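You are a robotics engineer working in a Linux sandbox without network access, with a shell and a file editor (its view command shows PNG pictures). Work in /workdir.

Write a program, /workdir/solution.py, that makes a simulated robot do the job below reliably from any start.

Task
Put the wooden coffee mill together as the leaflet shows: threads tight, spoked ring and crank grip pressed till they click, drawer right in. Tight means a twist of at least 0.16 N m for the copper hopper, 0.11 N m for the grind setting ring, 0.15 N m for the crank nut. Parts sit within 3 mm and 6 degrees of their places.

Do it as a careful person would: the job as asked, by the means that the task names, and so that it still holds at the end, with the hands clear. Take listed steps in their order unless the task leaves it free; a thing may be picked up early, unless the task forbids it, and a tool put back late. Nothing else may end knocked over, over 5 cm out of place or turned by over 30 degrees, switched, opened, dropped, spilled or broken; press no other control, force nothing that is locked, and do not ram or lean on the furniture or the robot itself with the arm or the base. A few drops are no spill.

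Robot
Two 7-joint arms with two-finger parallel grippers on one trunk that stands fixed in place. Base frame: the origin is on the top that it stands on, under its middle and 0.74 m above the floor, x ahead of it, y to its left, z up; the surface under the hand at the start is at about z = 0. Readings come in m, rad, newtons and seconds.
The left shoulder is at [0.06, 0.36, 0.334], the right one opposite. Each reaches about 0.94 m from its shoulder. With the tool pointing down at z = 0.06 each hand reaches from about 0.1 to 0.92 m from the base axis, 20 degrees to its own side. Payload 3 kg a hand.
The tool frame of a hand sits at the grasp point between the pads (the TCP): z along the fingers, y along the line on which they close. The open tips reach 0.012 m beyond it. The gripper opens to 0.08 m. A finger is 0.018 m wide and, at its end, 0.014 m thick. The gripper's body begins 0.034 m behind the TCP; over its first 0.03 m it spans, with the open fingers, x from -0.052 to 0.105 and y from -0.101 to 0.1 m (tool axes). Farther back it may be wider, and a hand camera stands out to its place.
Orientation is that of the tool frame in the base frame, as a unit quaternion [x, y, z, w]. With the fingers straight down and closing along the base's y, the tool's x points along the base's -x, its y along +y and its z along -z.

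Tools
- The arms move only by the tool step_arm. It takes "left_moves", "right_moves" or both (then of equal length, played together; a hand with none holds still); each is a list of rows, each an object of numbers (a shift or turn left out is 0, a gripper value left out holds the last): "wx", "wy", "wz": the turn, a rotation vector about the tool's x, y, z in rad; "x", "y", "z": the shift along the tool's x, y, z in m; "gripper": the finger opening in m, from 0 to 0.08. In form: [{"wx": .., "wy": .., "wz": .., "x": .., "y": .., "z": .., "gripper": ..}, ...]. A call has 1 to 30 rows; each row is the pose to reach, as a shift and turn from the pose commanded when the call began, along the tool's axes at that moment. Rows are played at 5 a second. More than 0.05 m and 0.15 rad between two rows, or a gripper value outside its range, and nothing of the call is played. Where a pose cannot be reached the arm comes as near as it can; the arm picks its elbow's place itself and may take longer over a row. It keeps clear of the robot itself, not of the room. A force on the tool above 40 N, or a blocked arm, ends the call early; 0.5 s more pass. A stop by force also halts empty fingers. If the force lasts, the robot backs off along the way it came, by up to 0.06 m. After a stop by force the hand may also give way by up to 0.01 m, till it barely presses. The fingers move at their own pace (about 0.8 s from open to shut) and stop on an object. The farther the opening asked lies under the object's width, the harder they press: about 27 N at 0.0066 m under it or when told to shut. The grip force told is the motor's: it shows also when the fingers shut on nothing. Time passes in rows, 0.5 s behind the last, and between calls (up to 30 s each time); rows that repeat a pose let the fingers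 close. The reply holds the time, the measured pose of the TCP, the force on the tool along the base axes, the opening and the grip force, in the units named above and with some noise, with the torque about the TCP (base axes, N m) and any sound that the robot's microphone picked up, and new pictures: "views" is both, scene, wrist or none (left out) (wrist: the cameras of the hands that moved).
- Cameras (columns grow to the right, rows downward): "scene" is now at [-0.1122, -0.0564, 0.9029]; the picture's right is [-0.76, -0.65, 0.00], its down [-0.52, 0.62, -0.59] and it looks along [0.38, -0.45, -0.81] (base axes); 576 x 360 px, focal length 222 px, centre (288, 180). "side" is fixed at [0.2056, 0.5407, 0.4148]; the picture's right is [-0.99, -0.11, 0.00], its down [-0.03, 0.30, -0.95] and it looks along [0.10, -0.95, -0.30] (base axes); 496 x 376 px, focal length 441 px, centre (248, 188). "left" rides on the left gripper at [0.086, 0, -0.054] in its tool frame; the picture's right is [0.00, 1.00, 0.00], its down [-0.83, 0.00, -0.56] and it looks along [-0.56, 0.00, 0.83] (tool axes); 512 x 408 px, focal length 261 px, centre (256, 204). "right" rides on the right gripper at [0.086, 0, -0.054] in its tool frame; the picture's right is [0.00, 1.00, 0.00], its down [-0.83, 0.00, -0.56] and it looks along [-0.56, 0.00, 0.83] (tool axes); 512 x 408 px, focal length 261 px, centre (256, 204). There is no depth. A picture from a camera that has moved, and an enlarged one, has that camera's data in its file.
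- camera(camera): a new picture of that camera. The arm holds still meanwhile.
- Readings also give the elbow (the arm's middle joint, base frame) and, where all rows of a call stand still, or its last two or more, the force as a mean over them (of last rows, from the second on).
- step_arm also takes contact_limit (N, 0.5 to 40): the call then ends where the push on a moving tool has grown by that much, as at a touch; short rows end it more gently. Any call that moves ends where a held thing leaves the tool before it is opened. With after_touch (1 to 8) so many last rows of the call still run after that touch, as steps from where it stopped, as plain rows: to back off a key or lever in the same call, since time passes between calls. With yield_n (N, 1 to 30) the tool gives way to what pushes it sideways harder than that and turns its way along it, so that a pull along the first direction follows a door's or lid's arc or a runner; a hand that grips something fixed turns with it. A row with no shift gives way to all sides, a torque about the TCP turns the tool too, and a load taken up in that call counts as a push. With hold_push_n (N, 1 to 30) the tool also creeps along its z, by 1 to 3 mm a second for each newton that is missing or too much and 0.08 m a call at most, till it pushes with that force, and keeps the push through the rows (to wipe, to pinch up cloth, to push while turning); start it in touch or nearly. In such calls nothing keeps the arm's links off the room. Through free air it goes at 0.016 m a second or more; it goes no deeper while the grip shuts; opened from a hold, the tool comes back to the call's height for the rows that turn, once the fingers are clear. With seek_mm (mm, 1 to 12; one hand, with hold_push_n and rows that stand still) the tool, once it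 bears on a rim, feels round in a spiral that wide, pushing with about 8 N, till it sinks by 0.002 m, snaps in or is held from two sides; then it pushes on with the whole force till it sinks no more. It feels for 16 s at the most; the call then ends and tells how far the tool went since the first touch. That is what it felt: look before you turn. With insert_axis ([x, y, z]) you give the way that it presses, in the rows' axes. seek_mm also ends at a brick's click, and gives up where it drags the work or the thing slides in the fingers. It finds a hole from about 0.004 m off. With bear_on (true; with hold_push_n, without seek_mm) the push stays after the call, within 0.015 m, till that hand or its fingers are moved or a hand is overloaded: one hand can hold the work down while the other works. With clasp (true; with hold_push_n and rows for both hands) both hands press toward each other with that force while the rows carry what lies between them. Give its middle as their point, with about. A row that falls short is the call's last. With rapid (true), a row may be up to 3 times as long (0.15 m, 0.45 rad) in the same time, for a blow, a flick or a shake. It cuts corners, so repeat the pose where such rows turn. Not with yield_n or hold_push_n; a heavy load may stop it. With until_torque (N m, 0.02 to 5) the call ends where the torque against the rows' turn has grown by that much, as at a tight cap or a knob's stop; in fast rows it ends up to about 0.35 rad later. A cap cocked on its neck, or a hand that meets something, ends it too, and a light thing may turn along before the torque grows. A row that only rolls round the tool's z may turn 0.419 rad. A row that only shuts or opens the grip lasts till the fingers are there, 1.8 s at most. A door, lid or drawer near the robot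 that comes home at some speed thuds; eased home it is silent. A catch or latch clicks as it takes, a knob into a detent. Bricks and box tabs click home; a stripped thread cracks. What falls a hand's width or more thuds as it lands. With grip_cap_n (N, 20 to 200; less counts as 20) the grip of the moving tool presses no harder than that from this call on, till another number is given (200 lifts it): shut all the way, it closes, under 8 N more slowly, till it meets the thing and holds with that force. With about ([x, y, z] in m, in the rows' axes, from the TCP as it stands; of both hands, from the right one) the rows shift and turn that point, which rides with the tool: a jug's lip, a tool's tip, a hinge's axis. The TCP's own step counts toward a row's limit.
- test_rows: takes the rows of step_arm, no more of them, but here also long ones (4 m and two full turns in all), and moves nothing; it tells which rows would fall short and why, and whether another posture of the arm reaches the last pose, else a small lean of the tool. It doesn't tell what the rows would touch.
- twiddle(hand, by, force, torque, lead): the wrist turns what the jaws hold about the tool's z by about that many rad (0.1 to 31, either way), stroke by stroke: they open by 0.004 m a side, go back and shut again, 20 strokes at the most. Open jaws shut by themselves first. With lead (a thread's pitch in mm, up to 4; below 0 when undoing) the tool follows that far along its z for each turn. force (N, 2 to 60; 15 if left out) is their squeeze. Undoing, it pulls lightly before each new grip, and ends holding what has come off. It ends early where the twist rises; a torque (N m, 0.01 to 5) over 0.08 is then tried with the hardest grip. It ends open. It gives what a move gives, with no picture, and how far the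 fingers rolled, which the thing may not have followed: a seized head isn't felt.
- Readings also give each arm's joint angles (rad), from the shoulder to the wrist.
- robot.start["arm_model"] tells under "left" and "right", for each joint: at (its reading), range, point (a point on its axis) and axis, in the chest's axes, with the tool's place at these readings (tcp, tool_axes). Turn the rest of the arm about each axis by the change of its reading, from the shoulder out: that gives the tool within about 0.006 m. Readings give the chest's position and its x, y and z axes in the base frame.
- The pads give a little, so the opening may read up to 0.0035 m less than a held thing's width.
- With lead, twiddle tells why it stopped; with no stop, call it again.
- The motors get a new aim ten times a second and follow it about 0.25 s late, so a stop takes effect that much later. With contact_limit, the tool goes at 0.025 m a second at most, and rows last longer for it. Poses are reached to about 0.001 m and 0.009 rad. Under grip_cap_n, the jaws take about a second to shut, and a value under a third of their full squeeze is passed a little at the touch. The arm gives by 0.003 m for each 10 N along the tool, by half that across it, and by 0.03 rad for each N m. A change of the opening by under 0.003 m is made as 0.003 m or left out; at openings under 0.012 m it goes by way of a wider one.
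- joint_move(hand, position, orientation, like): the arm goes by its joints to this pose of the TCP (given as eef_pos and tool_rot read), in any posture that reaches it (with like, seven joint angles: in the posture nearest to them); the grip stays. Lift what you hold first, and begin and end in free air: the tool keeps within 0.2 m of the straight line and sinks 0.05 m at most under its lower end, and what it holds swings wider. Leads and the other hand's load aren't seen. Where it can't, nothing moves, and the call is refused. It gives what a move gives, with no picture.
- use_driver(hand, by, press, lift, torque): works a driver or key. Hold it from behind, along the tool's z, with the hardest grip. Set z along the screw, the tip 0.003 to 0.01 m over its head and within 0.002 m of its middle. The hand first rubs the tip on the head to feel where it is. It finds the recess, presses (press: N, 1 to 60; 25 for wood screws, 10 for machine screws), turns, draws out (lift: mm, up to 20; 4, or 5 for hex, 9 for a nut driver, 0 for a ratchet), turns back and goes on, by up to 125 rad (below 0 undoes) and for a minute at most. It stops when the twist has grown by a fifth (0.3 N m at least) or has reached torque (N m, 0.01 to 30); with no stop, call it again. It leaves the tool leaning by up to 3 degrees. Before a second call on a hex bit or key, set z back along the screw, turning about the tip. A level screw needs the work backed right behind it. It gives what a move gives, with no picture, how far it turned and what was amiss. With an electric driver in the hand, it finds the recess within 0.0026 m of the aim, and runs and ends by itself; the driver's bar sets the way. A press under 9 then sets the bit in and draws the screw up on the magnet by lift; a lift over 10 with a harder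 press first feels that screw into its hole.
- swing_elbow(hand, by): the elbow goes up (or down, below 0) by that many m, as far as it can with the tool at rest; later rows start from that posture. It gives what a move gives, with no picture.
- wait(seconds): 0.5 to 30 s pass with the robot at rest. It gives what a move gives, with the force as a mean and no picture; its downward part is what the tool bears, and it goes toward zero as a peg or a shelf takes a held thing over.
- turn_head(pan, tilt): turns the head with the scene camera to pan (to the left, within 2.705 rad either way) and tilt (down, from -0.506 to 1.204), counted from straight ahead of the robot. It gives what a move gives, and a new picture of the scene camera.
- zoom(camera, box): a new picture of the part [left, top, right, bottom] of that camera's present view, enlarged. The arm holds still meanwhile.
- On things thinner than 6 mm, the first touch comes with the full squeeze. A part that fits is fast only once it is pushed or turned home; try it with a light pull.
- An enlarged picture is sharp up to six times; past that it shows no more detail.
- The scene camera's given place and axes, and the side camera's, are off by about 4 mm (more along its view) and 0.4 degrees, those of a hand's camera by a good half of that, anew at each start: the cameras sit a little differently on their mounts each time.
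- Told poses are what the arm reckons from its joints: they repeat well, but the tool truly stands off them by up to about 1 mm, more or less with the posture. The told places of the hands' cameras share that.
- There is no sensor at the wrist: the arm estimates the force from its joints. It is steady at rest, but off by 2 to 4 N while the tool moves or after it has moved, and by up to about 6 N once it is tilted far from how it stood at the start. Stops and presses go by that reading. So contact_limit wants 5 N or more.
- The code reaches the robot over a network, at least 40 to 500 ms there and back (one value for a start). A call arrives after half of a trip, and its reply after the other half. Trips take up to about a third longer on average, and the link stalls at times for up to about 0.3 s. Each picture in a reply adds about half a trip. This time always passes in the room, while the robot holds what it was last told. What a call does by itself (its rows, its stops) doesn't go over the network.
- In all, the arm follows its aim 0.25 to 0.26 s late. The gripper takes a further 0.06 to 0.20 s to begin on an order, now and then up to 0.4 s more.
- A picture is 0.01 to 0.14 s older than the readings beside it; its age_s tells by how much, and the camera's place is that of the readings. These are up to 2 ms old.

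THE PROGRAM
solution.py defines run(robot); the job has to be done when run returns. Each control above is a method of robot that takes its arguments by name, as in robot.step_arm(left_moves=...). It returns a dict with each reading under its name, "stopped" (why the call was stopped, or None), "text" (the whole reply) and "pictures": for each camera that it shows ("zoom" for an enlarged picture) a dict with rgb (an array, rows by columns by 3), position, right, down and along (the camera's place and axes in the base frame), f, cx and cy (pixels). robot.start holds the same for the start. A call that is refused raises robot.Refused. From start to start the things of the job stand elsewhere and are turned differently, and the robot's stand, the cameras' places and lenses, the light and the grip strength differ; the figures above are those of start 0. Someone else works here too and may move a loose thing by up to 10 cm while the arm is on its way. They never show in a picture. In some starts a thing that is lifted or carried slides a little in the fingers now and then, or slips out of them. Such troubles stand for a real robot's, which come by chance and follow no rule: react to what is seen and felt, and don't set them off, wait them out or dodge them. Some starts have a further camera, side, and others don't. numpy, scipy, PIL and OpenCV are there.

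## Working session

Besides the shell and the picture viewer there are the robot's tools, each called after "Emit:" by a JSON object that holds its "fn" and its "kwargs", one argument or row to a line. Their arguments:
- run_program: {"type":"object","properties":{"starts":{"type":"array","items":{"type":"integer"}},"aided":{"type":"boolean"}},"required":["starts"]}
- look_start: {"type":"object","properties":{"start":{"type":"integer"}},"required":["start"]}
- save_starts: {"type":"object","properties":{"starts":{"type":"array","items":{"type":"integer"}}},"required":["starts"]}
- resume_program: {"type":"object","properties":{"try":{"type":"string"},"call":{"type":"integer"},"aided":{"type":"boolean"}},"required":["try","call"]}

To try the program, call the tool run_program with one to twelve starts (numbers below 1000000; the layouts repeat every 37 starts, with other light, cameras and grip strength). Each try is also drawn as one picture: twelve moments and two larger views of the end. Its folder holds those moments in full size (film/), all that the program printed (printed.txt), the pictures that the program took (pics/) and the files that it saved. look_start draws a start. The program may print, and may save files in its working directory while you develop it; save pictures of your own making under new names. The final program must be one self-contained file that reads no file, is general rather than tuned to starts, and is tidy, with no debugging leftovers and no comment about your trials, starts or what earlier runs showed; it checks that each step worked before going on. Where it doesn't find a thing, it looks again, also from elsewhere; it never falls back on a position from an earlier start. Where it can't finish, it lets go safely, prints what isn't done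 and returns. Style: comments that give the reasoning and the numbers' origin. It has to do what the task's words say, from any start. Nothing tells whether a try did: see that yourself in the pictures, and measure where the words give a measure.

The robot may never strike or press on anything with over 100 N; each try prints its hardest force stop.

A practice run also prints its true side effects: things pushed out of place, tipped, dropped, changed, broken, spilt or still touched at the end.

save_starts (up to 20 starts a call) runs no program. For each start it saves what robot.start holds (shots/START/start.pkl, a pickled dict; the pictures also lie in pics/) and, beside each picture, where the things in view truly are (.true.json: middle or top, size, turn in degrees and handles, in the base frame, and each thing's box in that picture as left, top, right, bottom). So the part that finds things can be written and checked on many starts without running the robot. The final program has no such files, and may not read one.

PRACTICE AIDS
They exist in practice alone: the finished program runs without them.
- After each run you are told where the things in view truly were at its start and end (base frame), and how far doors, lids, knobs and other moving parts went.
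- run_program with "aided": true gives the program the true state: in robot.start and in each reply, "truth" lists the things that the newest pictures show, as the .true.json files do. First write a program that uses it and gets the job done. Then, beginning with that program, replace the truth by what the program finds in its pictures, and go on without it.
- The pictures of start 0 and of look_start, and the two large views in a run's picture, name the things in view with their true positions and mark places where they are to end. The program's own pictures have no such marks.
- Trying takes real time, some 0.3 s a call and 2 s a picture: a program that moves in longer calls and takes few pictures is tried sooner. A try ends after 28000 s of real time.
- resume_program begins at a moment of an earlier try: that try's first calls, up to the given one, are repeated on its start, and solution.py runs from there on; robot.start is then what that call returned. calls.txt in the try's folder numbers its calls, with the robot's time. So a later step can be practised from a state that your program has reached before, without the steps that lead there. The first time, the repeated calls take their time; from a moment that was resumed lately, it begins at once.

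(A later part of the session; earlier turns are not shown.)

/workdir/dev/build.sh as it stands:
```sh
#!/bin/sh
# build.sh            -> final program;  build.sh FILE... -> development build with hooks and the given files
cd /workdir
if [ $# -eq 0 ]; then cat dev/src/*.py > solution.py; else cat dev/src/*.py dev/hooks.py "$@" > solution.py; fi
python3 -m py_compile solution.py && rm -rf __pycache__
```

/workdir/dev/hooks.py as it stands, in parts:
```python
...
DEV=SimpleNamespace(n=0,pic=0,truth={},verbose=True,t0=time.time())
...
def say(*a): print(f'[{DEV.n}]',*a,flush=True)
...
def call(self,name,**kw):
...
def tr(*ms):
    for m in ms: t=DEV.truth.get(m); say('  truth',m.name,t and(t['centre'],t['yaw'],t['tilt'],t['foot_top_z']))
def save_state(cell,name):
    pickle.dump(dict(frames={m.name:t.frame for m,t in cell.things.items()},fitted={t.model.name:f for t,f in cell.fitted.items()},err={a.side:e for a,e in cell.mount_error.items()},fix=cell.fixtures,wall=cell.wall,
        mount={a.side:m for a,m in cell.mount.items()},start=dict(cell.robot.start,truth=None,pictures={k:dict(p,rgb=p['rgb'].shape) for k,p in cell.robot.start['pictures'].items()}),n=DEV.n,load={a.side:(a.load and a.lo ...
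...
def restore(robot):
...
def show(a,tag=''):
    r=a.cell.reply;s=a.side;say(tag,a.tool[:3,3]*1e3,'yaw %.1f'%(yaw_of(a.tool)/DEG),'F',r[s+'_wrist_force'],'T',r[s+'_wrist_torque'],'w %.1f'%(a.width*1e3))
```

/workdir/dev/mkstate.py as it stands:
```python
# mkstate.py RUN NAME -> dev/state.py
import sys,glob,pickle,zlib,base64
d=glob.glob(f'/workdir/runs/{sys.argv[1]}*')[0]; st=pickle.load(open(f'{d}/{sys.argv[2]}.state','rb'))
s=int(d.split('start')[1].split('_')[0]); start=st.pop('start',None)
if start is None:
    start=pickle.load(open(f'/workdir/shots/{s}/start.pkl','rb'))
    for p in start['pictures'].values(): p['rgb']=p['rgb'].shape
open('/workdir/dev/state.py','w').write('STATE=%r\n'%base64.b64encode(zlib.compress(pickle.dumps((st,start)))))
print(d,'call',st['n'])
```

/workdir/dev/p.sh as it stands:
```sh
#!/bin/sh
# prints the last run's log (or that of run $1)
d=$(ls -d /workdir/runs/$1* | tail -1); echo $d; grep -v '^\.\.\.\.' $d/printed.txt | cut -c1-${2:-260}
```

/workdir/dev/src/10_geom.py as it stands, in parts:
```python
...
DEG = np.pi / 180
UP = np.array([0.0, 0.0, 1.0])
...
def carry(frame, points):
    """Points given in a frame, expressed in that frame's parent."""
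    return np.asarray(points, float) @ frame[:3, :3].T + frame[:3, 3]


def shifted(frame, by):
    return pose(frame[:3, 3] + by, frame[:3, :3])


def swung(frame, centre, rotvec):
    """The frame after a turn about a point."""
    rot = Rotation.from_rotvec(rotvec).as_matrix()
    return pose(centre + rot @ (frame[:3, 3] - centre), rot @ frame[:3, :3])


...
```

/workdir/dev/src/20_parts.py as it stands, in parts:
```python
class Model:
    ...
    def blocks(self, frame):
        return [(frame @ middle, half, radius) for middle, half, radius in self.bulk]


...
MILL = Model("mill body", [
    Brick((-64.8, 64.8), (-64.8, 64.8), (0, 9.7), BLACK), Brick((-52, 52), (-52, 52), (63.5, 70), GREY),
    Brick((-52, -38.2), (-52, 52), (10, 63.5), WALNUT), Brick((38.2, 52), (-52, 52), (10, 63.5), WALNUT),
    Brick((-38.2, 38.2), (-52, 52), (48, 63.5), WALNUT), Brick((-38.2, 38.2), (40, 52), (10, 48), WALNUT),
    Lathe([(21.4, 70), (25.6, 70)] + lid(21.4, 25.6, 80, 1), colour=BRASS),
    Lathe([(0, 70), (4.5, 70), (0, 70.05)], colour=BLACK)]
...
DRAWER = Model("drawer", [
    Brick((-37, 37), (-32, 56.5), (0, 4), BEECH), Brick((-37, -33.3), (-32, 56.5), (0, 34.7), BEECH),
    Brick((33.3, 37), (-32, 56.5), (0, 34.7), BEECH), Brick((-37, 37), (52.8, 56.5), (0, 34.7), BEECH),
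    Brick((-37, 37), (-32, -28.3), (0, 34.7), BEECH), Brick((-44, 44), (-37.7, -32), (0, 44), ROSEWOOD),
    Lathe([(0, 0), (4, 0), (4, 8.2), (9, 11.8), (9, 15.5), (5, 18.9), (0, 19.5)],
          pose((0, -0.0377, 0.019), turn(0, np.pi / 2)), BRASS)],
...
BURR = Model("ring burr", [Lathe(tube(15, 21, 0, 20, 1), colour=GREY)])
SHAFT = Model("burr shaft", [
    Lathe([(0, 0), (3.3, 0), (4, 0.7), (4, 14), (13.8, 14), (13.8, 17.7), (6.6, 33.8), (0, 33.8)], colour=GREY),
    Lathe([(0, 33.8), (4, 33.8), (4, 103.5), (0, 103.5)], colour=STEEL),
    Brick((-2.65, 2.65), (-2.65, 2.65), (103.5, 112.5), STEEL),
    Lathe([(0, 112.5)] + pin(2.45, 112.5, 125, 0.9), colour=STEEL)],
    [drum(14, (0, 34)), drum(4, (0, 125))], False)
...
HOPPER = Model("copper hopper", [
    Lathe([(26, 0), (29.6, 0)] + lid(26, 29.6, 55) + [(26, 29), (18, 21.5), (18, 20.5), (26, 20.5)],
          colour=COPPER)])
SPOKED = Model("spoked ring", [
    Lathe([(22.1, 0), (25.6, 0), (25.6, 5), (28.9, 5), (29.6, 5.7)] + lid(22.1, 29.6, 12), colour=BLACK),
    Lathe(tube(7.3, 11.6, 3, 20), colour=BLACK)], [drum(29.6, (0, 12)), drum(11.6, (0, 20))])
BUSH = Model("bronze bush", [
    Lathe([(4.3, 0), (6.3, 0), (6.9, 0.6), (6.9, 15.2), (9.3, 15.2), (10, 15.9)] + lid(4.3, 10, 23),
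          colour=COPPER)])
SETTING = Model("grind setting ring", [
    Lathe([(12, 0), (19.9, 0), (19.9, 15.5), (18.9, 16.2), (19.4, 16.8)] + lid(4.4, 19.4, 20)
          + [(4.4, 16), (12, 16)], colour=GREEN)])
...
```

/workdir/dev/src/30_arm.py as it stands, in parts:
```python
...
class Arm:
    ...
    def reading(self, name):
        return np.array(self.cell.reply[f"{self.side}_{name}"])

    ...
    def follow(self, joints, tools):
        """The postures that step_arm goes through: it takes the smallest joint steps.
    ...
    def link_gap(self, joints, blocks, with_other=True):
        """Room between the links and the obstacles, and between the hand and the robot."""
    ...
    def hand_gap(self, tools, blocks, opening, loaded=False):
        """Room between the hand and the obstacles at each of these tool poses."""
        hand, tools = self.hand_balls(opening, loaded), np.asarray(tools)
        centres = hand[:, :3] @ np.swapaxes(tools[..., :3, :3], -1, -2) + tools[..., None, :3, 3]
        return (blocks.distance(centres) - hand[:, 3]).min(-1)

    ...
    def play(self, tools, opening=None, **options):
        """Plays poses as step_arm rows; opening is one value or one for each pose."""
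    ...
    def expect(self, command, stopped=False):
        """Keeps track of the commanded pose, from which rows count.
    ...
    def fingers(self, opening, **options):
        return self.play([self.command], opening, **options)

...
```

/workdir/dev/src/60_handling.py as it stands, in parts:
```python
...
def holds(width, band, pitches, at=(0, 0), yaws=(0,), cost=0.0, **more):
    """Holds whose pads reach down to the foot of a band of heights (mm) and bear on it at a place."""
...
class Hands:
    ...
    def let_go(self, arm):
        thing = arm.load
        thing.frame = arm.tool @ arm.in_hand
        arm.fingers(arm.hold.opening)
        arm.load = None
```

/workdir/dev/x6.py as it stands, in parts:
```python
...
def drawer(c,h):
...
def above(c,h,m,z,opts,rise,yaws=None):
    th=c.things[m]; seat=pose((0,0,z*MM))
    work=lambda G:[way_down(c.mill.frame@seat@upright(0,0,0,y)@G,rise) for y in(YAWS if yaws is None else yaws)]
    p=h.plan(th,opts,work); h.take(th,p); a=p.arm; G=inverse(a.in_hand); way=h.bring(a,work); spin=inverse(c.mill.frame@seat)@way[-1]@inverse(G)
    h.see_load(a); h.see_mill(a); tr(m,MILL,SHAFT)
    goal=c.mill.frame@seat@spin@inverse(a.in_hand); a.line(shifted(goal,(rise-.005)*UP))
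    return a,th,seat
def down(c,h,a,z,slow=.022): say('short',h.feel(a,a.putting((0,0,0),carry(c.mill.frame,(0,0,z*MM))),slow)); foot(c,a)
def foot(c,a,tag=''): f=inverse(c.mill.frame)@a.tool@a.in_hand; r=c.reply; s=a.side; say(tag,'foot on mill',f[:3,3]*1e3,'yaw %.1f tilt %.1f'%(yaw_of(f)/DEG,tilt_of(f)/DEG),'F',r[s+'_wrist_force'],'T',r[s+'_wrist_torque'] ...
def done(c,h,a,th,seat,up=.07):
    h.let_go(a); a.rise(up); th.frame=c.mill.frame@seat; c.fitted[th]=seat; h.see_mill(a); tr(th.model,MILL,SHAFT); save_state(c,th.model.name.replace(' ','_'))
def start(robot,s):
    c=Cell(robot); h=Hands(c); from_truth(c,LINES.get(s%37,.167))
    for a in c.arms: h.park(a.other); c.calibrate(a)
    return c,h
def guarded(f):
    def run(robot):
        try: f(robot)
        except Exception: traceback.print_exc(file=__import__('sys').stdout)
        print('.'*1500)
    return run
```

```bash
cd /workdir && dev/p.sh
```

```text
/workdir/runs/015_start2
[3]   fit001 mill body 1 at [ 425.85 -322.88   -0.95] yaw -93.8 tilt 0.0 share 0.91
[5]   fit002 mill body 1 at [ 427.03 -320.04   -0.85] yaw -93.7 tilt 0.0 share 0.90
[7]   fit003 mill body 1 at [ 429.06 -322.05   -1.05] yaw -93.7 tilt 0.0 share 0.93
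[7] calibrated left [-0.12  0.93  0.06] [-5.42 -1.64 -1.46] mill [ 427.36 -321.79   -0.09] -93.64803997994916
[11]   fit004 mill body 1 at [ 427.19 -319.2    -0.37] yaw -93.5 tilt 0.0 share 0.91
[13]   fit005 mill body 1 at [ 426.2  -321.57   -0.34] yaw -93.4 tilt 0.0 share 0.92
[15]   fit006 mill body 1 at [ 424.02 -319.69   -0.7 ] yaw -93.4 tilt 0.0 share 0.96
[15] calibrated right [ 1.24 -0.49 -0.63] [-3.23  2.25  1.16] mill [ 425.8  -319.98   -0.02] -93.4148863689473
[15] plan drawer ('right', 'cost 6.4 pitch 15') 0.2s
[19]   fit007 drawer 1 at [ 206.41 -534.51    0.01] yaw 136.9 tilt 0.0 share 0.82
[21] step_arm r {'contact_limit': 7.0} [ 220.3 -519.8   26.2] F [2.0, 0.0, 1.4] T [-0.04, 0.12, 0.01] w 80.1 | 
[29]   fit008 drawer 1 at [ 306.35 -312.18   15.74] yaw -93.2 tilt 0.5 share 0.82
[29]   in hand moved [1.07 0.75 0.05] [-0.28 -0.1  -0.45] origin [13.91  0.8  30.61]
[30]   fit009 mill body 1 at [ 426.55 -319.89   -0.02] yaw -93.4 tilt 0.0 share 0.94
[30]   truth drawer ([0.306, -0.313, 0.038], -93.0, 0, [0.015, 0.06])
[32]  [ 290.7 -311.    36.7] yaw -3.5 F [0.2, -0.7, -2.4] T [-0.04, -0.05, 0.04] w 73.9
[33] step_arm r {'contact_limit': 7.0} [ 346.9 -315.    37. ] F [-0.7, -0.8, -1.2] T [-0.11, -0.15, 0.06] w 73.9 | 
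[33] short 0.0004311569016460955
[36]   fit010 drawer 1 at [ 366.93 -315.34    9.37] yaw -93.4 tilt 0.1 share 0.86
[36]   truth drawer ([0.367, -0.316, 0.032], -94.0, 0, [0.01, 0.054])
[36]   truth mill body ([0.427, -0.321, 0.04], -94.0, 0, [0.0, 0.08])
[36] left 1.481321773469382
[40] REFUSED joint_move it found no way there; nothing moved
[41] REFUSED joint_move it found no way there; nothing moved
[42] REFUSED joint_move it found no way there; nothing moved
[44] step_arm l {'contact_limit': 7.0} [ 289.8 -311.3   38.3] F [-0.2, 1.7, 0.4] T [-0.09, 0.26, -0.07] w 0.0 | 
[45] step_arm l {'contact_limit': 7.0} [ 338.6 -314.4   38. ] F [0.9, 2.5, 0.5] T [-0.34, 0.28, -0.06] w 0.0 | stopped in row 13 (left hand): touch
[46] step_arm l {'contact_limit': 7.0} [ 339.  -315.2   36.9] F [-5.3, 3.2, -0.2] T [-0.32, 0.28, -0.11] w 0.0 | 
[46] short 0.003863198912187421
[46]  [ 339.  -315.2   36.9] yaw -3.5 F [-5.3, 3.2, -0.2] T [-0.32, 0.28, -0.11] w 0.0
[48]   fit011 mill body 2 at [ 428.67 -322.5    -0.33] yaw -93.6 tilt 0.0 share 0.87
[48]   truth drawer ([0.407, -0.319, 0.032], -93.0, 0, [0.01, 0.054])
[48]   truth mill body ([0.428, -0.321, 0.04], -93.0, 0, [0.0, 0.08])
[48] plan ring burr ('left', 'cost 3.7 pitch -20') 2.6s
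[50] REFUSED joint_move it found no way there; nothing moved
[51] REFUSED joint_move it found no way there; nothing moved
[53]   fit012 ring burr 1 at [ 210.33 -369.22    0.02] yaw 57.0 tilt 0.0 share 0.85
[55] step_arm l {'contact_limit': 7.0} [ 210.8 -368.3   25. ] F [0.4, 0.7, 1.6] T [0.03, 0.08, 0.11] w 56.3 | 
[60]   fit013 ring burr 1 at [ 430.52 -323.51   94.96] yaw 106.3 tilt 0.2 share 0.96
[60]   in hand moved [-2.44 -0.65  0.18] [0.   0.16 0.06] origin [ 5.08 -0.64 24.03]
[61]   fit014 mill body 2 at [ 428.68 -321.74   -0.14] yaw -93.6 tilt 0.0 share 0.66
[61]   truth ring burr ([0.429, -0.323, 0.105], 106.0, 0, [0.094, 0.115])
[61]   truth mill body ([0.428, -0.321, 0.04], -93.0, 0, [0.0, 0.08])
[61]   truth burr shaft ([0.394, -0.45, 0.066], -99.0, 0, [0.004, 0.129])
[63] step_arm l {'contact_limit': 7.0} [ 428.3 -319.   103.6] F [-2.0, 1.2, 1.1] T [-0.16, 0.18, 0.18] w 41.4 | stopped in row 11 (left hand): touch
[64] step_arm l {'contact_limit': 7.0} [ 428.1 -319.   103.3] F [-2.2, 1.2, 1.3] T [-0.19, 0.2, 0.2] w 41.4 | stopped in row 5 (left hand): touch
[64] short 0.012226459890528387
[64]  foot on mill [ 0.69 -1.4  79.12] yaw -159.9 tilt 0.2 F [-2.2, 1.2, 1.3] T [-0.19, 0.2, 0.2] w 41.4
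[67]   fit015 mill body 3 at [ 428.66 -321.85    0.27] yaw -93.8 tilt 0.0 share 0.70
[67]   truth ring burr ([0.427, -0.321, 0.08], 107.0, 0, [0.07, 0.09])
[67]   truth mill body ([0.428, -0.321, 0.04], -93.0, 0, [0.0, 0.08])
[67]   truth burr shaft ([0.394, -0.45, 0.066], -99.0, 0, [0.004, 0.129])
[67] saved ring_burr
[67] plan burr shaft ('right', 'cost 1.4 pitch 0') 0.5s
[72]   fit016 burr shaft 2 at [ 393.34 -448.73    3.  ] yaw -99.0 tilt 0.0 share 0.79
[74] step_arm r {'contact_limit': 7.0} [ 393.5 -448.4   99. ] F [1.5, -0.8, 0.4] T [-0.06, 0.08, -0.02] w 22.4 | 
[79]   fit017 burr shaft 1 at [ 427.74 -320.72  106.34] yaw -93.9 tilt 0.1 share 0.81
[79]   in hand moved [ 0.71  0.57 -0.26] [-0.22  0.28 -0.02] origin [ 1.53  0.94 95.53]
[80]   fit018 mill body 3 at [ 426.85 -319.96   -0.48] yaw -93.5 tilt 0.0 share 0.83
[80]   truth burr shaft ([0.429, -0.322, 0.169], -94.0, 0, [0.106, 0.232])
[80]   truth mill body ([0.428, -0.321, 0.04], -93.0, 0, [0.0, 0.08])
[80]   truth burr shaft ([0.429, -0.322, 0.169], -94.0, 0, [0.106, 0.232])
[82] step_arm r {'contact_limit': 7.0} [ 427.2 -320.2  153.1] F [0.9, -0.9, 0.2] T [0.0, -0.07, 0.0] w 7.6 | stopped in row 17 (right hand): touch
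[83] step_arm r {'contact_limit': 7.0} [ 427.3 -320.2  153.1] F [1.0, -1.1, 0.2] T [0.02, -0.04, 0.05] w 7.6 | stopped in row 4 (right hand): touch
[83] short 0.0050480559513038535
[83]  foot on mill [ 0.03 -0.37 58.03] yaw 0.0 tilt 0.1 F [1.0, -1.1, 0.2] T [0.02, -0.04, 0.05] w 7.6
[86]   fit019 mill body 4 at [ 426.88 -319.67   -0.52] yaw -93.4 tilt 0.0 share 0.77
[86]   truth burr shaft ([0.428, -0.321, 0.121], -94.0, 0, [0.058, 0.183])
[86]   truth mill body ([0.428, -0.321, 0.04], -93.0, 0, [0.0, 0.08])
[86]   truth burr shaft ([0.428, -0.321, 0.121], -94.0, 0, [0.058, 0.183])
[86] saved burr_shaft
[86] plan copper hopper ('right', 'cost 1.1 pitch 40') 1.0s
[89]   fit020 copper hopper 1 at [ 450.06 -188.46   -0.06] yaw -101.0 tilt 0.0 share 0.83
[91] step_arm r {'contact_limit': 7.0} [ 449.9 -187.2   47.1] F [2.6, -1.8, 0.5] T [0.27, 0.14, -0.27] w 73.4 | 
[96]   fit021 copper hopper 1 at [ 425.28 -319.46  195.47] yaw 166.4 tilt 0.3 share 0.80
[96]   in hand moved [1.45 0.52 0.18] [0.34 0.24 0.33] origin [-27.6    0.13  37.35]
[97]   fit022 mill body 4 at [ 427.45 -319.59    0.96] yaw -93.1 tilt 0.0 share 0.72
[97]   truth copper hopper ([0.426, -0.32, 0.222], 166.0, 0, [0.195, 0.25])
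[97]   truth mill body ([0.428, -0.321, 0.04], -93.0, 0, [0.0, 0.08])
[97]   truth burr shaft ([0.428, -0.321, 0.121], -94.0, 0, [0.058, 0.183])
[99] step_arm r {'contact_limit': 7.0} [ 429.8 -319.7  132.1] F [1.4, -0.6, -2.3] T [0.11, 0.05, -0.03] w 58.8 | 
[99] short 0.0005197914635118364
[99]  foot on mill [-0.17 -0.39 84.78] yaw -100.0 tilt 0.1 F [1.4, -0.6, -2.3] T [0.11, 0.05, -0.03] w 58.8
[100] step_arm r {'contact_limit': 7.0} [ 429.9 -320.3  121.9] F [1.7, 0.4, -4.7] T [-0.26, 0.07, -0.04] w 58.8 | stopped in row 9 (right hand): touch
[101] step_arm r {'contact_limit': 7.0} [ 430.  -320.3  121.9] F [0.4, 0.4, -1.1] T [-0.21, 0.02, -0.01] w 58.8 | stopped in row 3 (right hand): touch
[101] short 0.007590964717865314
[101]  foot on mill [ 0.59 -0.14 74.58] yaw -99.9 tilt 0.3 F [0.4, 0.4, -1.1] T [-0.21, 0.02, -0.01] w 58.8
[101] saved hopper_on
[102] step_arm r {'until_torque': 0.15} [ 429.7 -321.3  121.7] F [-1.7, -3.6, 0.1] T [-0.36, -0.06, 0.03] w 58.8 | 
[102]  foot on mill [ 0.78 -0.3  74.38] yaw -117.0 tilt 0.3 F [-1.7, -3.6, 0.1] T [-0.36, -0.06, 0.03] w 58.8
[103] step_arm r {'until_torque': 0.15} [ 429.7 -321.7  121.5] F [3.9, -1.1, -5.0] T [-0.48, 0.03, 0.08] w 58.8 | 
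[103]  foot on mill [ 0.51  0.25 74.17] yaw -134.3 tilt 0.2 F [3.9, -1.1, -5.0] T [-0.48, 0.03, 0.08] w 58.8
[104] step_arm r {'until_torque': 0.15} [ 429.3 -322.2  121.4] F [3.8, -1.1, -5.5] T [-0.52, 0.19, 0.18] w 58.8 | 
[104]  foot on mill [ 0.5   0.37 74.07] yaw -151.6 tilt 0.3 F [3.8, -1.1, -5.5] T [-0.52, 0.19, 0.18] w 58.8
[106]   fit023 mill body 4 at [ 427.23 -319.37    1.08] yaw -93.5 tilt 0.0 share 0.69
[106]   truth copper hopper ([0.428, -0.321, 0.102], 115.0, 0, [0.074, 0.129])
[106]   truth mill body ([0.428, -0.321, 0.04], -94.0, 0, [0.0, 0.08])
[106]   truth burr shaft ([0.428, -0.321, 0.121], -94.0, 0, [0.058, 0.183])
```

```bash
cd /workdir && python3 dev/mkstate.py 015 hopper_on && cat > dev/x7.py <<'E'
@guarded
def run(robot):
    c=restore(robot); h=Hands(c); a=c.right; th=a.load
    foot(c,a); c.call('camera',camera='right'); tr(HOPPER,MILL,SHAFT,BURR,DRAWER)
    top=carry(c.mill.frame,(0,0,.1)); base=a.command
    def at(ang,dz=0): return shifted(swung(base,top,UP*ang),UP*dz)
    # feasible range
    for sgn in(1,-1):
        tools=[at(sgn*k*.1) for k in range(1,30)]
        for k in range(1,30):
            way,good=a.follow(a.joints,tools[:k])
            if not good[0] or a.link_gap(way[-1],c.blocks())[0]<.02 or a.hand_gap(tools[k-1:k],c.blocks([th,c.things[SHAFT]]),.08)[0]<.008: break
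        say('range',sgn,k*.1)
        if sgn>0: hi=min((k-2)*.1,1.0)
        else: lo=-min((k-2)*.1,1.0)
    now=0; z=0; total=0
    for s in range(8):
        stop=False
        while now>lo+.01 and not stop:
            n=min(5,int(round((now-lo)/.1)))
            r=a.play([at(now-.1*(j+1),z-.003*.1*(j+1)/6.283) for j in range(n)],until_torque=.3); now-=.1*n; z-=.003*.1*n/6.283; total+=.1*n; stop=r['stopped']
        foot(c,a,'total %.0f'%(total/DEG))
        if stop: break
        a.fingers(.075); a.play([at(x,z) for x in np.linspace(now,hi,int((hi-now)/.12)+2)[1:]]); now=hi; a.fingers(0); show(a)
        c.call('camera',camera='right'); tr(HOPPER,MILL)
    c.call('camera',camera='right'); tr(HOPPER,MILL)
    for k in range(6):
        a.play([swung(a.command,top,-UP*.02*(j+1)) for j in range(2)]); show(a); c.call('camera',camera='right'); tr(HOPPER,MILL)
    h.let_go(a); show(a); c.call('camera',camera='right'); tr(HOPPER,MILL,SHAFT)
E
dev/build.sh dev/state.py dev/x6.py dev/x7.py
```

```text
/workdir/runs/015_start2 call 101
```

Emit:
{"fn": "resume_program", "kwargs": {
  "try": "015_start2",
  "call": 101,
  "aided": true
}}

```text
start 2: the program ran to its end; ended at 311 s after 78 calls; force stops 0; side effects: none; picture: runs/016_start2/film.png
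truly, at the start (base frame, m): wooden coffee mill middle [0.427, -0.321, 0.04], turned -94.0 degrees; grounds drawer middle [0.208, -0.535, 0.022], turned 137.0 degrees; ring burr middle [0.209, -0.368, 0.01], turned 57.0 degrees; burr shaft middle [0.394, -0.45, 0.066], turned -99.0 degrees; bronze bush middle [0.483, -0.431, 0.012], turned 82.0 degrees; crank spacer middle [0.362, -0.218, 0.004], turned 109.0 degrees; mill crank middle [0.202, -0.235, 0.012], turned 139.0 degrees; copper hopper middle [0.451, -0.189, 0.028], turned -101.0 degrees; spoked bearing ring middle [0.43, -0.06, 0.01], turned 58.0 degrees; grind setting ring middle [0.287, -0.208, 0.01], turned -37.0 degrees; crank nut middle [0.34, -0.065, 0.009], turned -110.0 degrees; crank grip middle [0.248, -0.11, 0.014], turned 8.0 degrees; leaflet middle [0.622, -0.29, 0.133], turned -89.0 degrees; mesh filter middle [0.44, 0.05, 0.032], turned -90.0 degrees; shaft holder middle [0.389, -0.485, 0.014], turned -99.0 degrees; teal dripper middle [0.31, 0.039, 0.033], turned -90.0 degrees
truly, at the end (base frame, m): wooden coffee mill middle [0.428, -0.32, 0.04], turned -94.0 degrees; grounds drawer middle [0.408, -0.318, 0.032], turned -94.0 degrees; ring burr middle [0.429, -0.321, 0.08], turned 108.0 degrees; burr shaft middle [0.428, -0.32, 0.121], turned -94.0 degrees; bronze bush middle [0.483, -0.431, 0.012], turned 82.0 degrees; crank spacer middle [0.362, -0.218, 0.004], turned 109.0 degrees; mill crank middle [0.202, -0.235, 0.012], turned 139.0 degrees; copper hopper middle [0.428, -0.32, 0.098], turned 12.0 degrees; spoked bearing ring middle [0.43, -0.06, 0.01], turned 58.0 degrees; grind setting ring middle [0.287, -0.208, 0.01], turned -37.0 degrees; crank nut middle [0.34, -0.065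, 0.009], turned -110.0 degrees; crank grip middle [0.248, -0.11, 0.014], turned 8.0 degrees; leaflet middle [0.622, -0.29, 0.133], turned -89.0 degrees; shaft holder middle [0.389, -0.484, 0.014], turned -98.0 degrees; walnut post middle [0.475, 0.29, 0.074], turned -90.0 degrees; glass beaker middle [0.4, 0.38, 0.046], turned -90.0 degrees
  114.8] yaw -124.7 F [0.1, -2.4, 0.1] T [0.33, -0.03, -0.32] w 58.5
[173]   truth copper hopper ([0.428, -0.32, 0.099], 17.0, 0, [0.071, 0.126])
[173]   truth mill body ([0.428, -0.32, 0.04], -94.0, 0, [0.0, 0.08])
[174]  [ 430.9 -317.3  114.8] yaw -126.9 F [0.5, -2.0, 0.3] T [0.27, 0.15, -0.28] w 58.5
[175]   truth copper hopper ([0.428, -0.32, 0.098], 15.0, 0, [0.071, 0.126])
[175]   truth mill body ([0.428, -0.32, 0.04], -94.0, 0, [0.0, 0.08])
[176]  [ 430.7 -317.4  114.9] yaw -129.2 F [0.6, -1.9, 1.0] T [0.37, 0.04, -0.28] w 58.5
[177]   truth copper hopper ([0.428, -0.32, 0.098], 12.0, 0, [0.071, 0.126])
[177]   truth mill body ([0.428, -0.32, 0.04], -94.0, 0, [0.0, 0.08])
[178]  [ 430.7 -317.4  114.8] yaw -129.2 F [0.7, -2.3, 0.3] T [0.22, 0.02, -0.32] w 73.4
[179]   truth copper hopper ([0.428, -0.32, 0.098], 12.0, 0, [0.071, 0.126])
[179]   truth mill body ([0.428, -0.32, 0.04], -94.0, 0, [0.0, 0.08])
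[179]   truth burr shaft ([0.428, -0.32, 0.121], -94.0, 0, [0.058, 0.183])
............................................................................................................................................................................................................................................................................................................................................................................................................................................................................................................................................................................................................................................................................................................................................................................................................................................................................................................................................................................................................................................................................................................................................................................................................................................................................................................................................................................................................................................................................................................................................................
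```

```bash
cd /workdir && dev/p.sh
```

```text
/workdir/runs/016_start2
[101]  foot on mill [ 0.65 -0.04 73.88] yaw -100.2 tilt 0.7 F [2.5, 0.1, -5.5] T [0.03, 0.04, -0.08] w 58.8
[102]   truth copper hopper ([0.428, -0.32, 0.102], 167.0, 0, [0.075, 0.13])
[102]   truth mill body ([0.428, -0.32, 0.04], -94.0, 0, [0.0, 0.08])
[102]   truth burr shaft ([0.428, -0.32, 0.121], -94.0, 0, [0.058, 0.183])
[102]   truth ring burr ([0.428, -0.321, 0.08], 108.0, 0, [0.07, 0.09])
[102]   truth drawer ([0.407, -0.318, 0.032], -94.0, 0, [0.01, 0.054])
[102] range 1 2.6
[102] range -1 2.5
[103] step_arm r {'until_torque': 0.3} [ 429.8 -321.4  121.2] F [-1.7, -0.6, -4.1] T [-0.43, 0.18, 0.22] w 58.8 | 
[104] step_arm r {'until_torque': 0.3} [ 429.  -322.5  121.2] F [2.1, 1.7, -6.8] T [-0.34, 0.26, 0.05] w 58.8 | 
[104] total 57 foot on mill [ 0.5  -0.11 73.89] yaw -157.6 tilt 0.7 F [2.1, 1.7, -6.8] T [-0.34, 0.26, 0.05] w 58.8
[107]  [ 429.4 -317.1  121.2] yaw -115.8 F [1.1, -1.7, -0.9] T [0.12, 0.1, -0.3] w 58.8
[108]   truth copper hopper ([0.428, -0.32, 0.102], 109.0, 0, [0.074, 0.129])
[108]   truth mill body ([0.428, -0.32, 0.04], -94.0, 0, [0.0, 0.08])
[109] step_arm r {'until_torque': 0.3} [ 430.6 -318.2  121.1] F [-0.4, -0.4, -1.0] T [-0.1, 0.04, -0.35] w 58.8 | 
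[110] step_arm r {'until_torque': 0.3} [ 431.3 -319.9  121. ] F [2.1, -2.4, -0.9] T [-0.26, 0.01, -0.12] w 58.8 | 
[111] step_arm r {'until_torque': 0.3} [ 430.8 -321.7  121.1] F [5.0, -1.5, -1.2] T [-0.46, 0.41, 0.0] w 58.8 | 
[112] step_arm r {'until_torque': 0.3} [ 430.  -323.3  120.6] F [6.0, -2.3, -2.1] T [-0.38, 0.36, 0.18] w 58.8 | 
[112] total 172 foot on mill [ 1.23  0.97 73.29] yaw -157.5 tilt 0.6 F [6.0, -2.3, -2.1] T [-0.38, 0.36, 0.18] w 58.8
[115]  [ 429.4 -317.   120.3] yaw -115.5 F [1.7, -2.8, -0.5] T [0.36, 0.14, -0.36] w 58.8
[116]   truth copper hopper ([0.428, -0.321, 0.101], -6.0, 0, [0.074, 0.129])
[116]   truth mill body ([0.428, -0.321, 0.04], -94.0, 0, [0.0, 0.08])
[117] step_arm r {'until_torque': 0.3} [ 431.  -318.2  120.1] F [0.2, 0.1, 0.1] T [0.1, 0.13, -0.25] w 58.8 | 
[118] step_arm r {'until_torque': 0.3} [ 431.7 -320.   119.8] F [1.9, -2.8, -1.1] T [-0.3, -0.13, -0.07] w 58.8 | 
[119] step_arm r {'until_torque': 0.3} [ 431.5 -321.9  120. ] F [4.4, -2.6, -2.2] T [-0.32, 0.16, 0.05] w 58.8 | 
[120] step_arm r {'until_torque': 0.3} [ 430.2 -323.5  119.8] F [5.0, -0.9, -2.0] T [-0.27, 0.41, 0.28] w 58.8 | 
[120] total 286 foot on mill [ 1.2   1.17 72.5 ] yaw -157.4 tilt 0.7 F [5.0, -0.9, -2.0] T [-0.27, 0.41, 0.28] w 58.8
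[123]  [ 429.5 -316.9  119.4] yaw -115.7 F [1.1, -2.4, -0.3] T [0.26, 0.01, -0.42] w 58.5
[124]   truth copper hopper ([0.428, -0.32, 0.101], -121.0, 0, [0.073, 0.128])
[124]   truth mill body ([0.428, -0.32, 0.04], -94.0, 0, [0.0, 0.08])
[125] step_arm r {'until_torque': 0.3} [ 430.9 -318.2  119.3] F [-0.8, 1.6, -1.0] T [-0.12, -0.07, -0.15] w 58.5 | 
[126] step_arm r {'until_torque': 0.3} [ 431.5 -319.8  119.3] F [2.1, -1.5, -1.9] T [-0.31, 0.05, -0.14] w 58.5 | 
[127] step_arm r {'until_torque': 0.3} [ 431.4 -322.   119.1] F [2.5, -1.1, -1.4] T [-0.31, 0.08, 0.03] w 58.5 | 
[128] step_arm r {'until_torque': 0.3} [ 430.3 -323.4  119. ] F [6.0, -3.1, -2.0] T [-0.09, 0.06, 0.18] w 58.5 | 
[128] total 401 foot on mill [ 1.14  1.47 71.69] yaw -157.3 tilt 0.4 F [6.0, -3.1, -2.0] T [-0.09, 0.06, 0.18] w 58.5
[131]  [ 429.7 -316.9  118. ] yaw -115.8 F [1.9, -1.6, -0.3] T [0.19, 0.19, -0.47] w 58.2
[132]   truth copper hopper ([0.428, -0.321, 0.1], 124.0, 0, [0.073, 0.128])
[132]   truth mill body ([0.428, -0.321, 0.04], -94.0, 0, [0.0, 0.08])
[133] step_arm r {'until_torque': 0.3} [ 431.3 -318.3  118.1] F [0.3, 0.4, 0.6] T [0.16, -0.01, -0.3] w 58.2 | 
[134] step_arm r {'until_torque': 0.3} [ 431.8 -319.9  118. ] F [3.7, -2.7, -1.1] T [-0.36, 0.07, -0.1] w 58.2 | 
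[135] step_arm r {'until_torque': 0.3} [ 431.7 -321.8  117.7] F [4.8, -5.2, -0.6] T [-0.27, 0.08, 0.12] w 58.2 | 
[136] step_arm r {'until_torque': 0.3} [ 430.4 -323.2  117.7] F [6.6, -2.9, -2.7] T [0.02, 0.3, 0.23] w 58.2 | 
[136] total 516 foot on mill [ 0.87  1.39 70.4 ] yaw -157.3 tilt 0.7 F [6.6, -2.9, -2.7] T [0.02, 0.3, 0.23] w 58.2
[139]  [ 429.7 -317.1  117.6] yaw -115.8 F [-1.6, -2.3, 0.9] T [0.13, 0.21, -0.27] w 58.0
[140]   truth copper hopper ([0.428, -0.32, 0.1], 9.0, 0, [0.072, 0.127])
[140]   truth mill body ([0.428, -0.32, 0.04], -94.0, 0, [0.0, 0.08])
[141] step_arm r {'until_torque': 0.3} [ 431.2 -318.3  117.5] F [-1.6, -0.7, -1.5] T [0.03, 0.0, -0.18] w 58.0 | 
[142] step_arm r {'until_torque': 0.3} [ 431.9 -319.9  117.5] F [3.7, -2.3, -1.6] T [-0.33, 0.15, -0.14] w 58.0 | 
[143] step_arm r {'until_torque': 0.3} [ 431.4 -321.7  117.2] F [4.2, -1.1, -1.9] T [-0.31, 0.21, 0.05] w 58.0 | 
[144] step_arm r {'until_torque': 0.3} [ 430.5 -323.1  117. ] F [4.8, -3.3, -1.0] T [0.0, 0.32, 0.13] w 58.0 | 
[144] total 630 foot on mill [ 0.7   1.58 69.7 ] yaw -157.4 tilt 0.6 F [4.8, -3.3, -1.0] T [0.0, 0.32, 0.13] w 58.0
[147]  [ 430.1 -316.4  116.6] yaw -115.8 F [-1.2, -0.4, -0.1] T [0.12, 0.03, -0.39] w 57.7
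[148]   truth copper hopper ([0.428, -0.32, 0.099], -105.0, 0, [0.072, 0.127])
[148]   truth mill body ([0.428, -0.32, 0.04], -94.0, 0, [0.0, 0.08])
[149] step_arm r {'until_torque': 0.3} [ 431.7 -317.8  116.6] F [2.8, 2.6, 0.5] T [-0.19, 0.19, -0.36] w 57.7 | 
[150] step_arm r {'until_torque': 0.3} [ 432.3 -319.9  116.6] F [5.1, 1.8, -0.5] T [-0.49, 0.15, -0.09] w 57.7 | 
[151] step_arm r {'until_torque': 0.3} [ 432.2 -322.1  116.5] F [5.0, -1.9, -0.2] T [-0.42, 0.09, 0.2] w 57.7 | 
[152] step_arm r {'until_torque': 0.3} [ 430.7 -323.6  116.4] F [6.0, -2.4, -2.5] T [-0.4, 0.39, 0.05] w 57.7 | 
[152] total 745 foot on mill [ 1.57  1.87 69.08] yaw -157.5 tilt 0.4 F [6.0, -2.4, -2.5] T [-0.4, 0.39, 0.05] w 57.7
[155]  [ 429.7 -317.3  115.8] yaw -115.5 F [2.5, -0.9, 1.6] T [0.09, 0.08, -0.36] w 58.0
[156]   truth copper hopper ([0.428, -0.321, 0.099], 141.0, 0, [0.072, 0.127])
[156]   truth mill body ([0.428, -0.321, 0.04], -94.0, 0, [0.0, 0.08])
[157] step_arm r {'until_torque': 0.3} [ 431.3 -318.4  115.5] F [0.4, -0.9, 0.2] T [-0.03, 0.07, -0.21] w 58.0 | 
[158] step_arm r {'until_torque': 0.3} [ 432.  -320.1  115.5] F [2.7, -1.5, -0.7] T [-0.35, -0.09, 0.01] w 58.0 | 
[159] step_arm r {'until_torque': 0.3} [ 431.8 -322.   115.2] F [4.3, -0.4, -1.0] T [-0.38, 0.08, 0.01] w 58.0 | 
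[160] step_arm r {'until_torque': 0.3} [ 430.7 -323.3  115.3] F [4.9, -2.3, -0.9] T [-0.47, 0.12, 0.11] w 58.0 | 
[160] total 859 foot on mill [ 1.21  1.78 67.98] yaw -157.4 tilt 0.5 F [4.9, -2.3, -0.9] T [-0.47, 0.12, 0.11] w 58.0
[163]  [ 430.2 -316.9  114.9] yaw -115.8 F [1.5, -1.5, 0.5] T [0.37, 0.0, -0.36] w 58.5
[164]   truth copper hopper ([0.428, -0.32, 0.099], 26.0, 0, [0.071, 0.126])
[164]   truth mill body ([0.428, -0.32, 0.04], -94.0, 0, [0.0, 0.08])
[165]   truth copper hopper ([0.428, -0.32, 0.099], 26.0, 0, [0.071, 0.126])
[165]   truth mill body ([0.428, -0.32, 0.04], -94.0, 0, [0.0, 0.08])
[166]  [ 430.4 -317.   114.9] yaw -117.8 F [0.8, -1.4, 0.5] T [0.14, 0.06, -0.31] w 58.5
[167]   truth copper hopper ([0.428, -0.32, 0.099], 24.0, 0, [0.071, 0.126])
[167]   truth mill body ([0.428, -0.32, 0.04], -94.0, 0, [0.0, 0.08])
[168]  [ 430.5 -317.   114.8] yaw -120.2 F [0.9, -1.5, -0.1] T [0.33, -0.05, -0.29] w 58.5
[169]   truth copper hopper ([0.428, -0.32, 0.099], 21.0, 0, [0.071, 0.126])
[169]   truth mill body ([0.428, -0.32, 0.04], -94.0, 0, [0.0, 0.08])
[170]  [ 430.6 -317.1  114.8] yaw -122.4 F [1.6, -1.9, 0.3] T [0.25, -0.13, -0.24] w 58.5
[171]   truth copper hopper ([0.428, -0.32, 0.099], 19.0, 0, [0.071, 0.126])
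[171]   truth mill body ([0.428, -0.32, 0.04], -94.0, 0, [0.0, 0.08])
[172]  [ 430.8 -317.2  114.8] yaw -124.7 F [0.1, -2.4, 0.1] T [0.33, -0.03, -0.32] w 58.5
[173]   truth copper hopper ([0.428, -0.32, 0.099], 17.0, 0, [0.071, 0.126])
[173]   truth mill body ([0.428, -0.32, 0.04], -94.0, 0, [0.0, 0.08])
[174]  [ 430.9 -317.3  114.8] yaw -126.9 F [0.5, -2.0, 0.3] T [0.27, 0.15, -0.28] w 58.5
[175]   truth copper hopper ([0.428, -0.32, 0.098], 15.0, 0, [0.071, 0.126])
[175]   truth mill body ([0.428, -0.32, 0.04], -94.0, 0, [0.0, 0.08])
[176]  [ 430.7 -317.4  114.9] yaw -129.2 F [0.6, -1.9, 1.0] T [0.37, 0.04, -0.28] w 58.5
[177]   truth copper hopper ([0.428, -0.32, 0.098], 12.0, 0, [0.071, 0.126])
[177]   truth mill body ([0.428, -0.32, 0.04], -94.0, 0, [0.0, 0.08])
[178]  [ 430.7 -317.4  114.8] yaw -129.2 F [0.7, -2.3, 0.3] T [0.22, 0.02, -0.32] w 73.4
[179]   truth copper hopper ([0.428, -0.32, 0.098], 12.0, 0, [0.071, 0.126])
[179]   truth mill body ([0.428, -0.32, 0.04], -94.0, 0, [0.0, 0.08])
[179]   truth burr shaft ([0.428, -0.32, 0.121], -94.0, 0, [0.058, 0.183])
```

```bash
cd /workdir && cat > dev/x7.py <<'E'
@guarded
def run(robot):
    c=restore(robot); h=Hands(c); a=c.right; th=a.load; DEV.verbose=False
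    top=carry(c.mill.frame,(0,0,.1)); base=a.command
    def at(ang,dz=0): return shifted(swung(base,top,UP*ang),UP*dz)
    now=0; z=0; total=0; lo,hi=-2,2; ref={}; end=False
    for s in range(7):
        row=[]
        while now>lo+.01 and not end:
            r=a.play([at(now-.05*(j+1),z-.0015*.05*(j+1)/6.283) for j in range(4)]); now-=.2; z-=.0015*.2/6.283; total+=.2
            t=r['right_wrist_torque'][2]; k=round(now*5); row.append(t)
            if k in ref and t-np.mean(ref[k])>.15:
                c.call('camera',camera='right'); say('total %.0f'%(total/DEG),t,np.mean(ref[k]),DEV.truth[HOPPER]['yaw'],DEV.truth[HOPPER]['foot_top_z'],DEV.truth[MILL]['yaw'],r['right_wrist_force'])
                end=abs(DEV.truth[MILL]['yaw']+94)>4
            else: ref.setdefault(k,[]).append(t)
        say(np.array(row),'total %.0f'%(total/DEG))
        if end: break
        a.fingers(.075); a.play([at(x,z) for x in np.linspace(now,hi,30)]); now=hi; a.fingers(0)
    h.let_go(a); show(a); c.call('camera',camera='right'); tr(HOPPER,MILL,SHAFT)
E
dev/build.sh dev/state.py dev/x6.py dev/x7.py; sed -i "s/print('.'\*1500)/print('.'*700)/" dev/x6.py
```

```text
(no output)
```

Emit:
{"fn": "resume_program", "kwargs": {
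  "try": "015_start2",
  "call": 101,
  "aided": true
}}

```text
start 2: the program ran to its end; ended at 382 s after 119 calls; force stops 0; side effects: none; picture: runs/017_start2/film.png
truly, at the start (base frame, m): wooden coffee mill middle [0.427, -0.321, 0.04], turned -94.0 degrees; grounds drawer middle [0.208, -0.535, 0.022], turned 137.0 degrees; ring burr middle [0.209, -0.368, 0.01], turned 57.0 degrees; burr shaft middle [0.394, -0.45, 0.066], turned -99.0 degrees; bronze bush middle [0.483, -0.431, 0.012], turned 82.0 degrees; crank spacer middle [0.362, -0.218, 0.004], turned 109.0 degrees; mill crank middle [0.202, -0.235, 0.012], turned 139.0 degrees; copper hopper middle [0.451, -0.189, 0.028], turned -101.0 degrees; spoked bearing ring middle [0.43, -0.06, 0.01], turned 58.0 degrees; grind setting ring middle [0.287, -0.208, 0.01], turned -37.0 degrees; crank nut middle [0.34, -0.065, 0.009], turned -110.0 degrees; crank grip middle [0.248, -0.11, 0.014], turned 8.0 degrees; leaflet middle [0.622, -0.29, 0.133], turned -89.0 degrees; mesh filter middle [0.44, 0.05, 0.032], turned -90.0 degrees; shaft holder middle [0.389, -0.485, 0.014], turned -99.0 degrees; teal dripper middle [0.31, 0.039, 0.033], turned -90.0 degrees
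truly, at the end (base frame, m): wooden coffee mill middle [0.429, -0.319, 0.04], turned -106.0 degrees; grounds drawer middle [0.409, -0.312, 0.032], turned -106.0 degrees; ring burr middle [0.429, -0.32, 0.08], turned 95.0 degrees; burr shaft middle [0.429, -0.319, 0.121], turned -107.0 degrees; bronze bush middle [0.483, -0.431, 0.012], turned 82.0 degrees; crank spacer middle [0.362, -0.218, 0.004], turned 109.0 degrees; mill crank middle [0.202, -0.235, 0.012], turned 139.0 degrees; copper hopper middle [0.429, -0.319, 0.098], turned 149.0 degrees; spoked bearing ring middle [0.43, -0.06, 0.01], turned 58.0 degrees; grind setting ring middle [0.287, -0.208, 0.01], turned -37.0 degrees; crank nut middle [0.34, -0.065, 0.009], turned -110.0 degrees; crank grip middle [0.248, -0.11, 0.014], turned 8.0 degrees; leaflet middle [0.622, -0.29, 0.133], turned -89.0 degrees; shaft holder middle [0.389, -0.484, 0.014], turned -98.0 degrees; walnut post middle [0.475, 0.29, 0.074], turned -90.0 degrees; glass beaker middle [0.4, 0.38, 0.046], turned -90.0 degrees
0.295 -58.0 [0.072, 0.127] -94.0 [-0.3, -0.8, -0.2]
[181] [-0.12 -0.16 -0.27 -0.34 -0.24 -0.35 -0.23 -0.2  -0.24 -0.14 -0.15  0.03 -0.03  0.1   0.21  0.1   0.19 -0.02  0.01 -0.07] total 802
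[204] [-0.21 -0.3  -0.4  -0.22 -0.36 -0.27 -0.31 -0.14 -0.17 -0.04 -0.07  0.02  0.05  0.02  0.16  0.11  0.08  0.04  0.18  0.13] total 1031
[210] total 1054 -0.01 -0.24 -167.0 [0.07, 0.125] -94.0 [-2.0, -2.8, -0.9]
[214] total 1089 0.0 -0.2525 161.0 [0.07, 0.125] -94.0 [-0.2, 0.7, -0.3]
[216] total 1100 0.5 -0.25 159.0 [0.07, 0.125] -96.0 [-1.9, -2.1, 2.9]
[218] total 1112 0.55 -0.27 149.0 [0.07, 0.125] -106.0 [0.9, -1.2, -0.4]
[218] [-0.14 -0.01 -0.36 -0.2   0.    0.5   0.55] total 1112
[219]  [ 431.1 -317.5  113.4] yaw -140.4 F [1.5, -2.3, -0.5] T [0.21, 0.11, -0.25] w 73.6
[220]   truth copper hopper ([0.429, -0.319, 0.098], 149.0, 0, [0.07, 0.125])
[220]   truth mill body ([0.429, -0.319, 0.04], -106.0, 0, [0.0, 0.08])
[220]   truth burr shaft ([0.429, -0.319, 0.121], -107.0, 0, [0.058, 0.183])
............................................................................................................................................................................................................................................................................................................................................................................................................................................................................................................................................................................................................................................................................................................................................................................................................................................................................................................................................................................................................................................................................................................................................................................................................................................................................................................................................................................................................................................................................................................................................................
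```

```bash
cd /workdir && dev/p.sh
```

```text
/workdir/runs/017_start2
[111] [-0.07  0.07  0.02  0.1   0.3   0.28  0.15  0.01  0.37  0.24] total 115
[134] [-0.24 -0.25 -0.14 -0.22 -0.1  -0.16 -0.28 -0.17 -0.04 -0.07  0.06  0.1   0.09  0.25  0.25  0.16  0.08  0.07  0.12 -0.09] total 344
[157] [-0.35 -0.25 -0.21 -0.25 -0.31 -0.22 -0.26 -0.22 -0.24 -0.09 -0.01 -0.05 -0.05  0.09  0.11  0.21  0.17  0.07  0.2   0.03] total 573
[162] total 584 -0.12 -0.295 -58.0 [0.072, 0.127] -94.0 [-0.3, -0.8, -0.2]
[181] [-0.12 -0.16 -0.27 -0.34 -0.24 -0.35 -0.23 -0.2  -0.24 -0.14 -0.15  0.03 -0.03  0.1   0.21  0.1   0.19 -0.02  0.01 -0.07] total 802
[204] [-0.21 -0.3  -0.4  -0.22 -0.36 -0.27 -0.31 -0.14 -0.17 -0.04 -0.07  0.02  0.05  0.02  0.16  0.11  0.08  0.04  0.18  0.13] total 1031
[210] total 1054 -0.01 -0.24 -167.0 [0.07, 0.125] -94.0 [-2.0, -2.8, -0.9]
[214] total 1089 0.0 -0.2525 161.0 [0.07, 0.125] -94.0 [-0.2, 0.7, -0.3]
[216] total 1100 0.5 -0.25 159.0 [0.07, 0.125] -96.0 [-1.9, -2.1, 2.9]
[218] total 1112 0.55 -0.27 149.0 [0.07, 0.125] -106.0 [0.9, -1.2, -0.4]
[218] [-0.14 -0.01 -0.36 -0.2   0.    0.5   0.55] total 1112
[219]  [ 431.1 -317.5  113.4] yaw -140.4 F [1.5, -2.3, -0.5] T [0.21, 0.11, -0.25] w 73.6
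[220]   truth copper hopper ([0.429, -0.319, 0.098], 149.0, 0, [0.07, 0.125])
[220]   truth mill body ([0.429, -0.319, 0.04], -106.0, 0, [0.0, 0.08])
[220]   truth burr shaft ([0.429, -0.319, 0.121], -107.0, 0, [0.058, 0.183])
```

```bash
cd /workdir
cat >> dev/x6.py <<'E'
def strokes(c,h,a,lo=-1.6,hi=1.6):
    top=carry(c.mill.frame,(0,0,.1)); base=a.command; v=DEV.verbose; DEV.verbose=False
    def at(ang,dz=0): return shifted(swung(base,top,UP*ang),UP*dz)
    now=0; z=0; total=0
    for s in range(10):
        while now>lo+.01:
            r=a.play([at(now-.08*(j+1),z-.0015*.08*(j+1)/6.283) for j in range(5)],until_torque=.3); now-=.4; z-=.0015*.4/6.283; total+=.4
            if r['stopped']: break
        t=a.reading('wrist_torque')[2]; a.fingers(.075); t-=a.reading('wrist_torque')[2]; say('stroke total %.0f twist %.2f'%(total/DEG,t))
        if t>.3: break
        a.play([at(x,z) for x in np.linspace(now,hi,int((hi-now)/.12)+2)]); now=hi; a.fingers(0)
    DEV.verbose=v
E
cat > dev/x7.py <<'E'
@guarded
def run(robot):
    c,h=start(robot,2); DEV.verbose=False
    drawer(c,h)
    a,th,seat=above(c,h,BURR,70,holds(42,(11,19),(0,20,-20,35,-35)),.025); down(c,h,a,67); done(c,h,a,th,seat)
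    a,th,seat=above(c,h,SHAFT,58,holds(8,(84,104),(0,20,-20)),.05,np.arange(4)*np.pi/2); down(c,h,a,55); done(c,h,a,th,seat)
    a,th,seat=above(c,h,HOPPER,70,holds(59.2,(32,54),(40,35,45)),.125); down(c,h,a,85,0); down(c,h,a,71)
    strokes(c,h,a); done(c,h,a,th,seat)
    say('=================='); DEV.verbose=True
    a,th,seat=above(c,h,SPOKED,120,holds(23.2,(12.5,20),(35,45)),.075); down(c,h,a,131,0); down(c,h,a,118)
    save_state(c,'spoked_on')
    for k in range(5):
        r=a.play([shifted(a.command,-UP*.0005*(j+1)) for j in range(4)],contact_limit=30); foot(c,a)
        if a.reading('wrist_force')[2]>25: break
    done(c,h,a,th,seat)
    a,th,seat=above(c,h,BUSH,124.8,holds(20,(17,23),(0,20,35)),.07); down(c,h,a,145,0); down(c,h,a,124); done(c,h,a,th,seat)
    a,th,seat=above(c,h,SETTING,132,holds(39.8,(9,20),(0,)),.062); down(c,h,a,150,0); down(c,h,a,132)
    save_state(c,'setting_on')
    r=c.call('twiddle',hand=a.side,by=25,force=15,torque=.2,lead=1.5); a.expect(a.tool,True); foot(c,a)
    done(c,h,a,th,seat)
E
dev/build.sh dev/x6.py dev/x7.py
```

```text
(no output)
```

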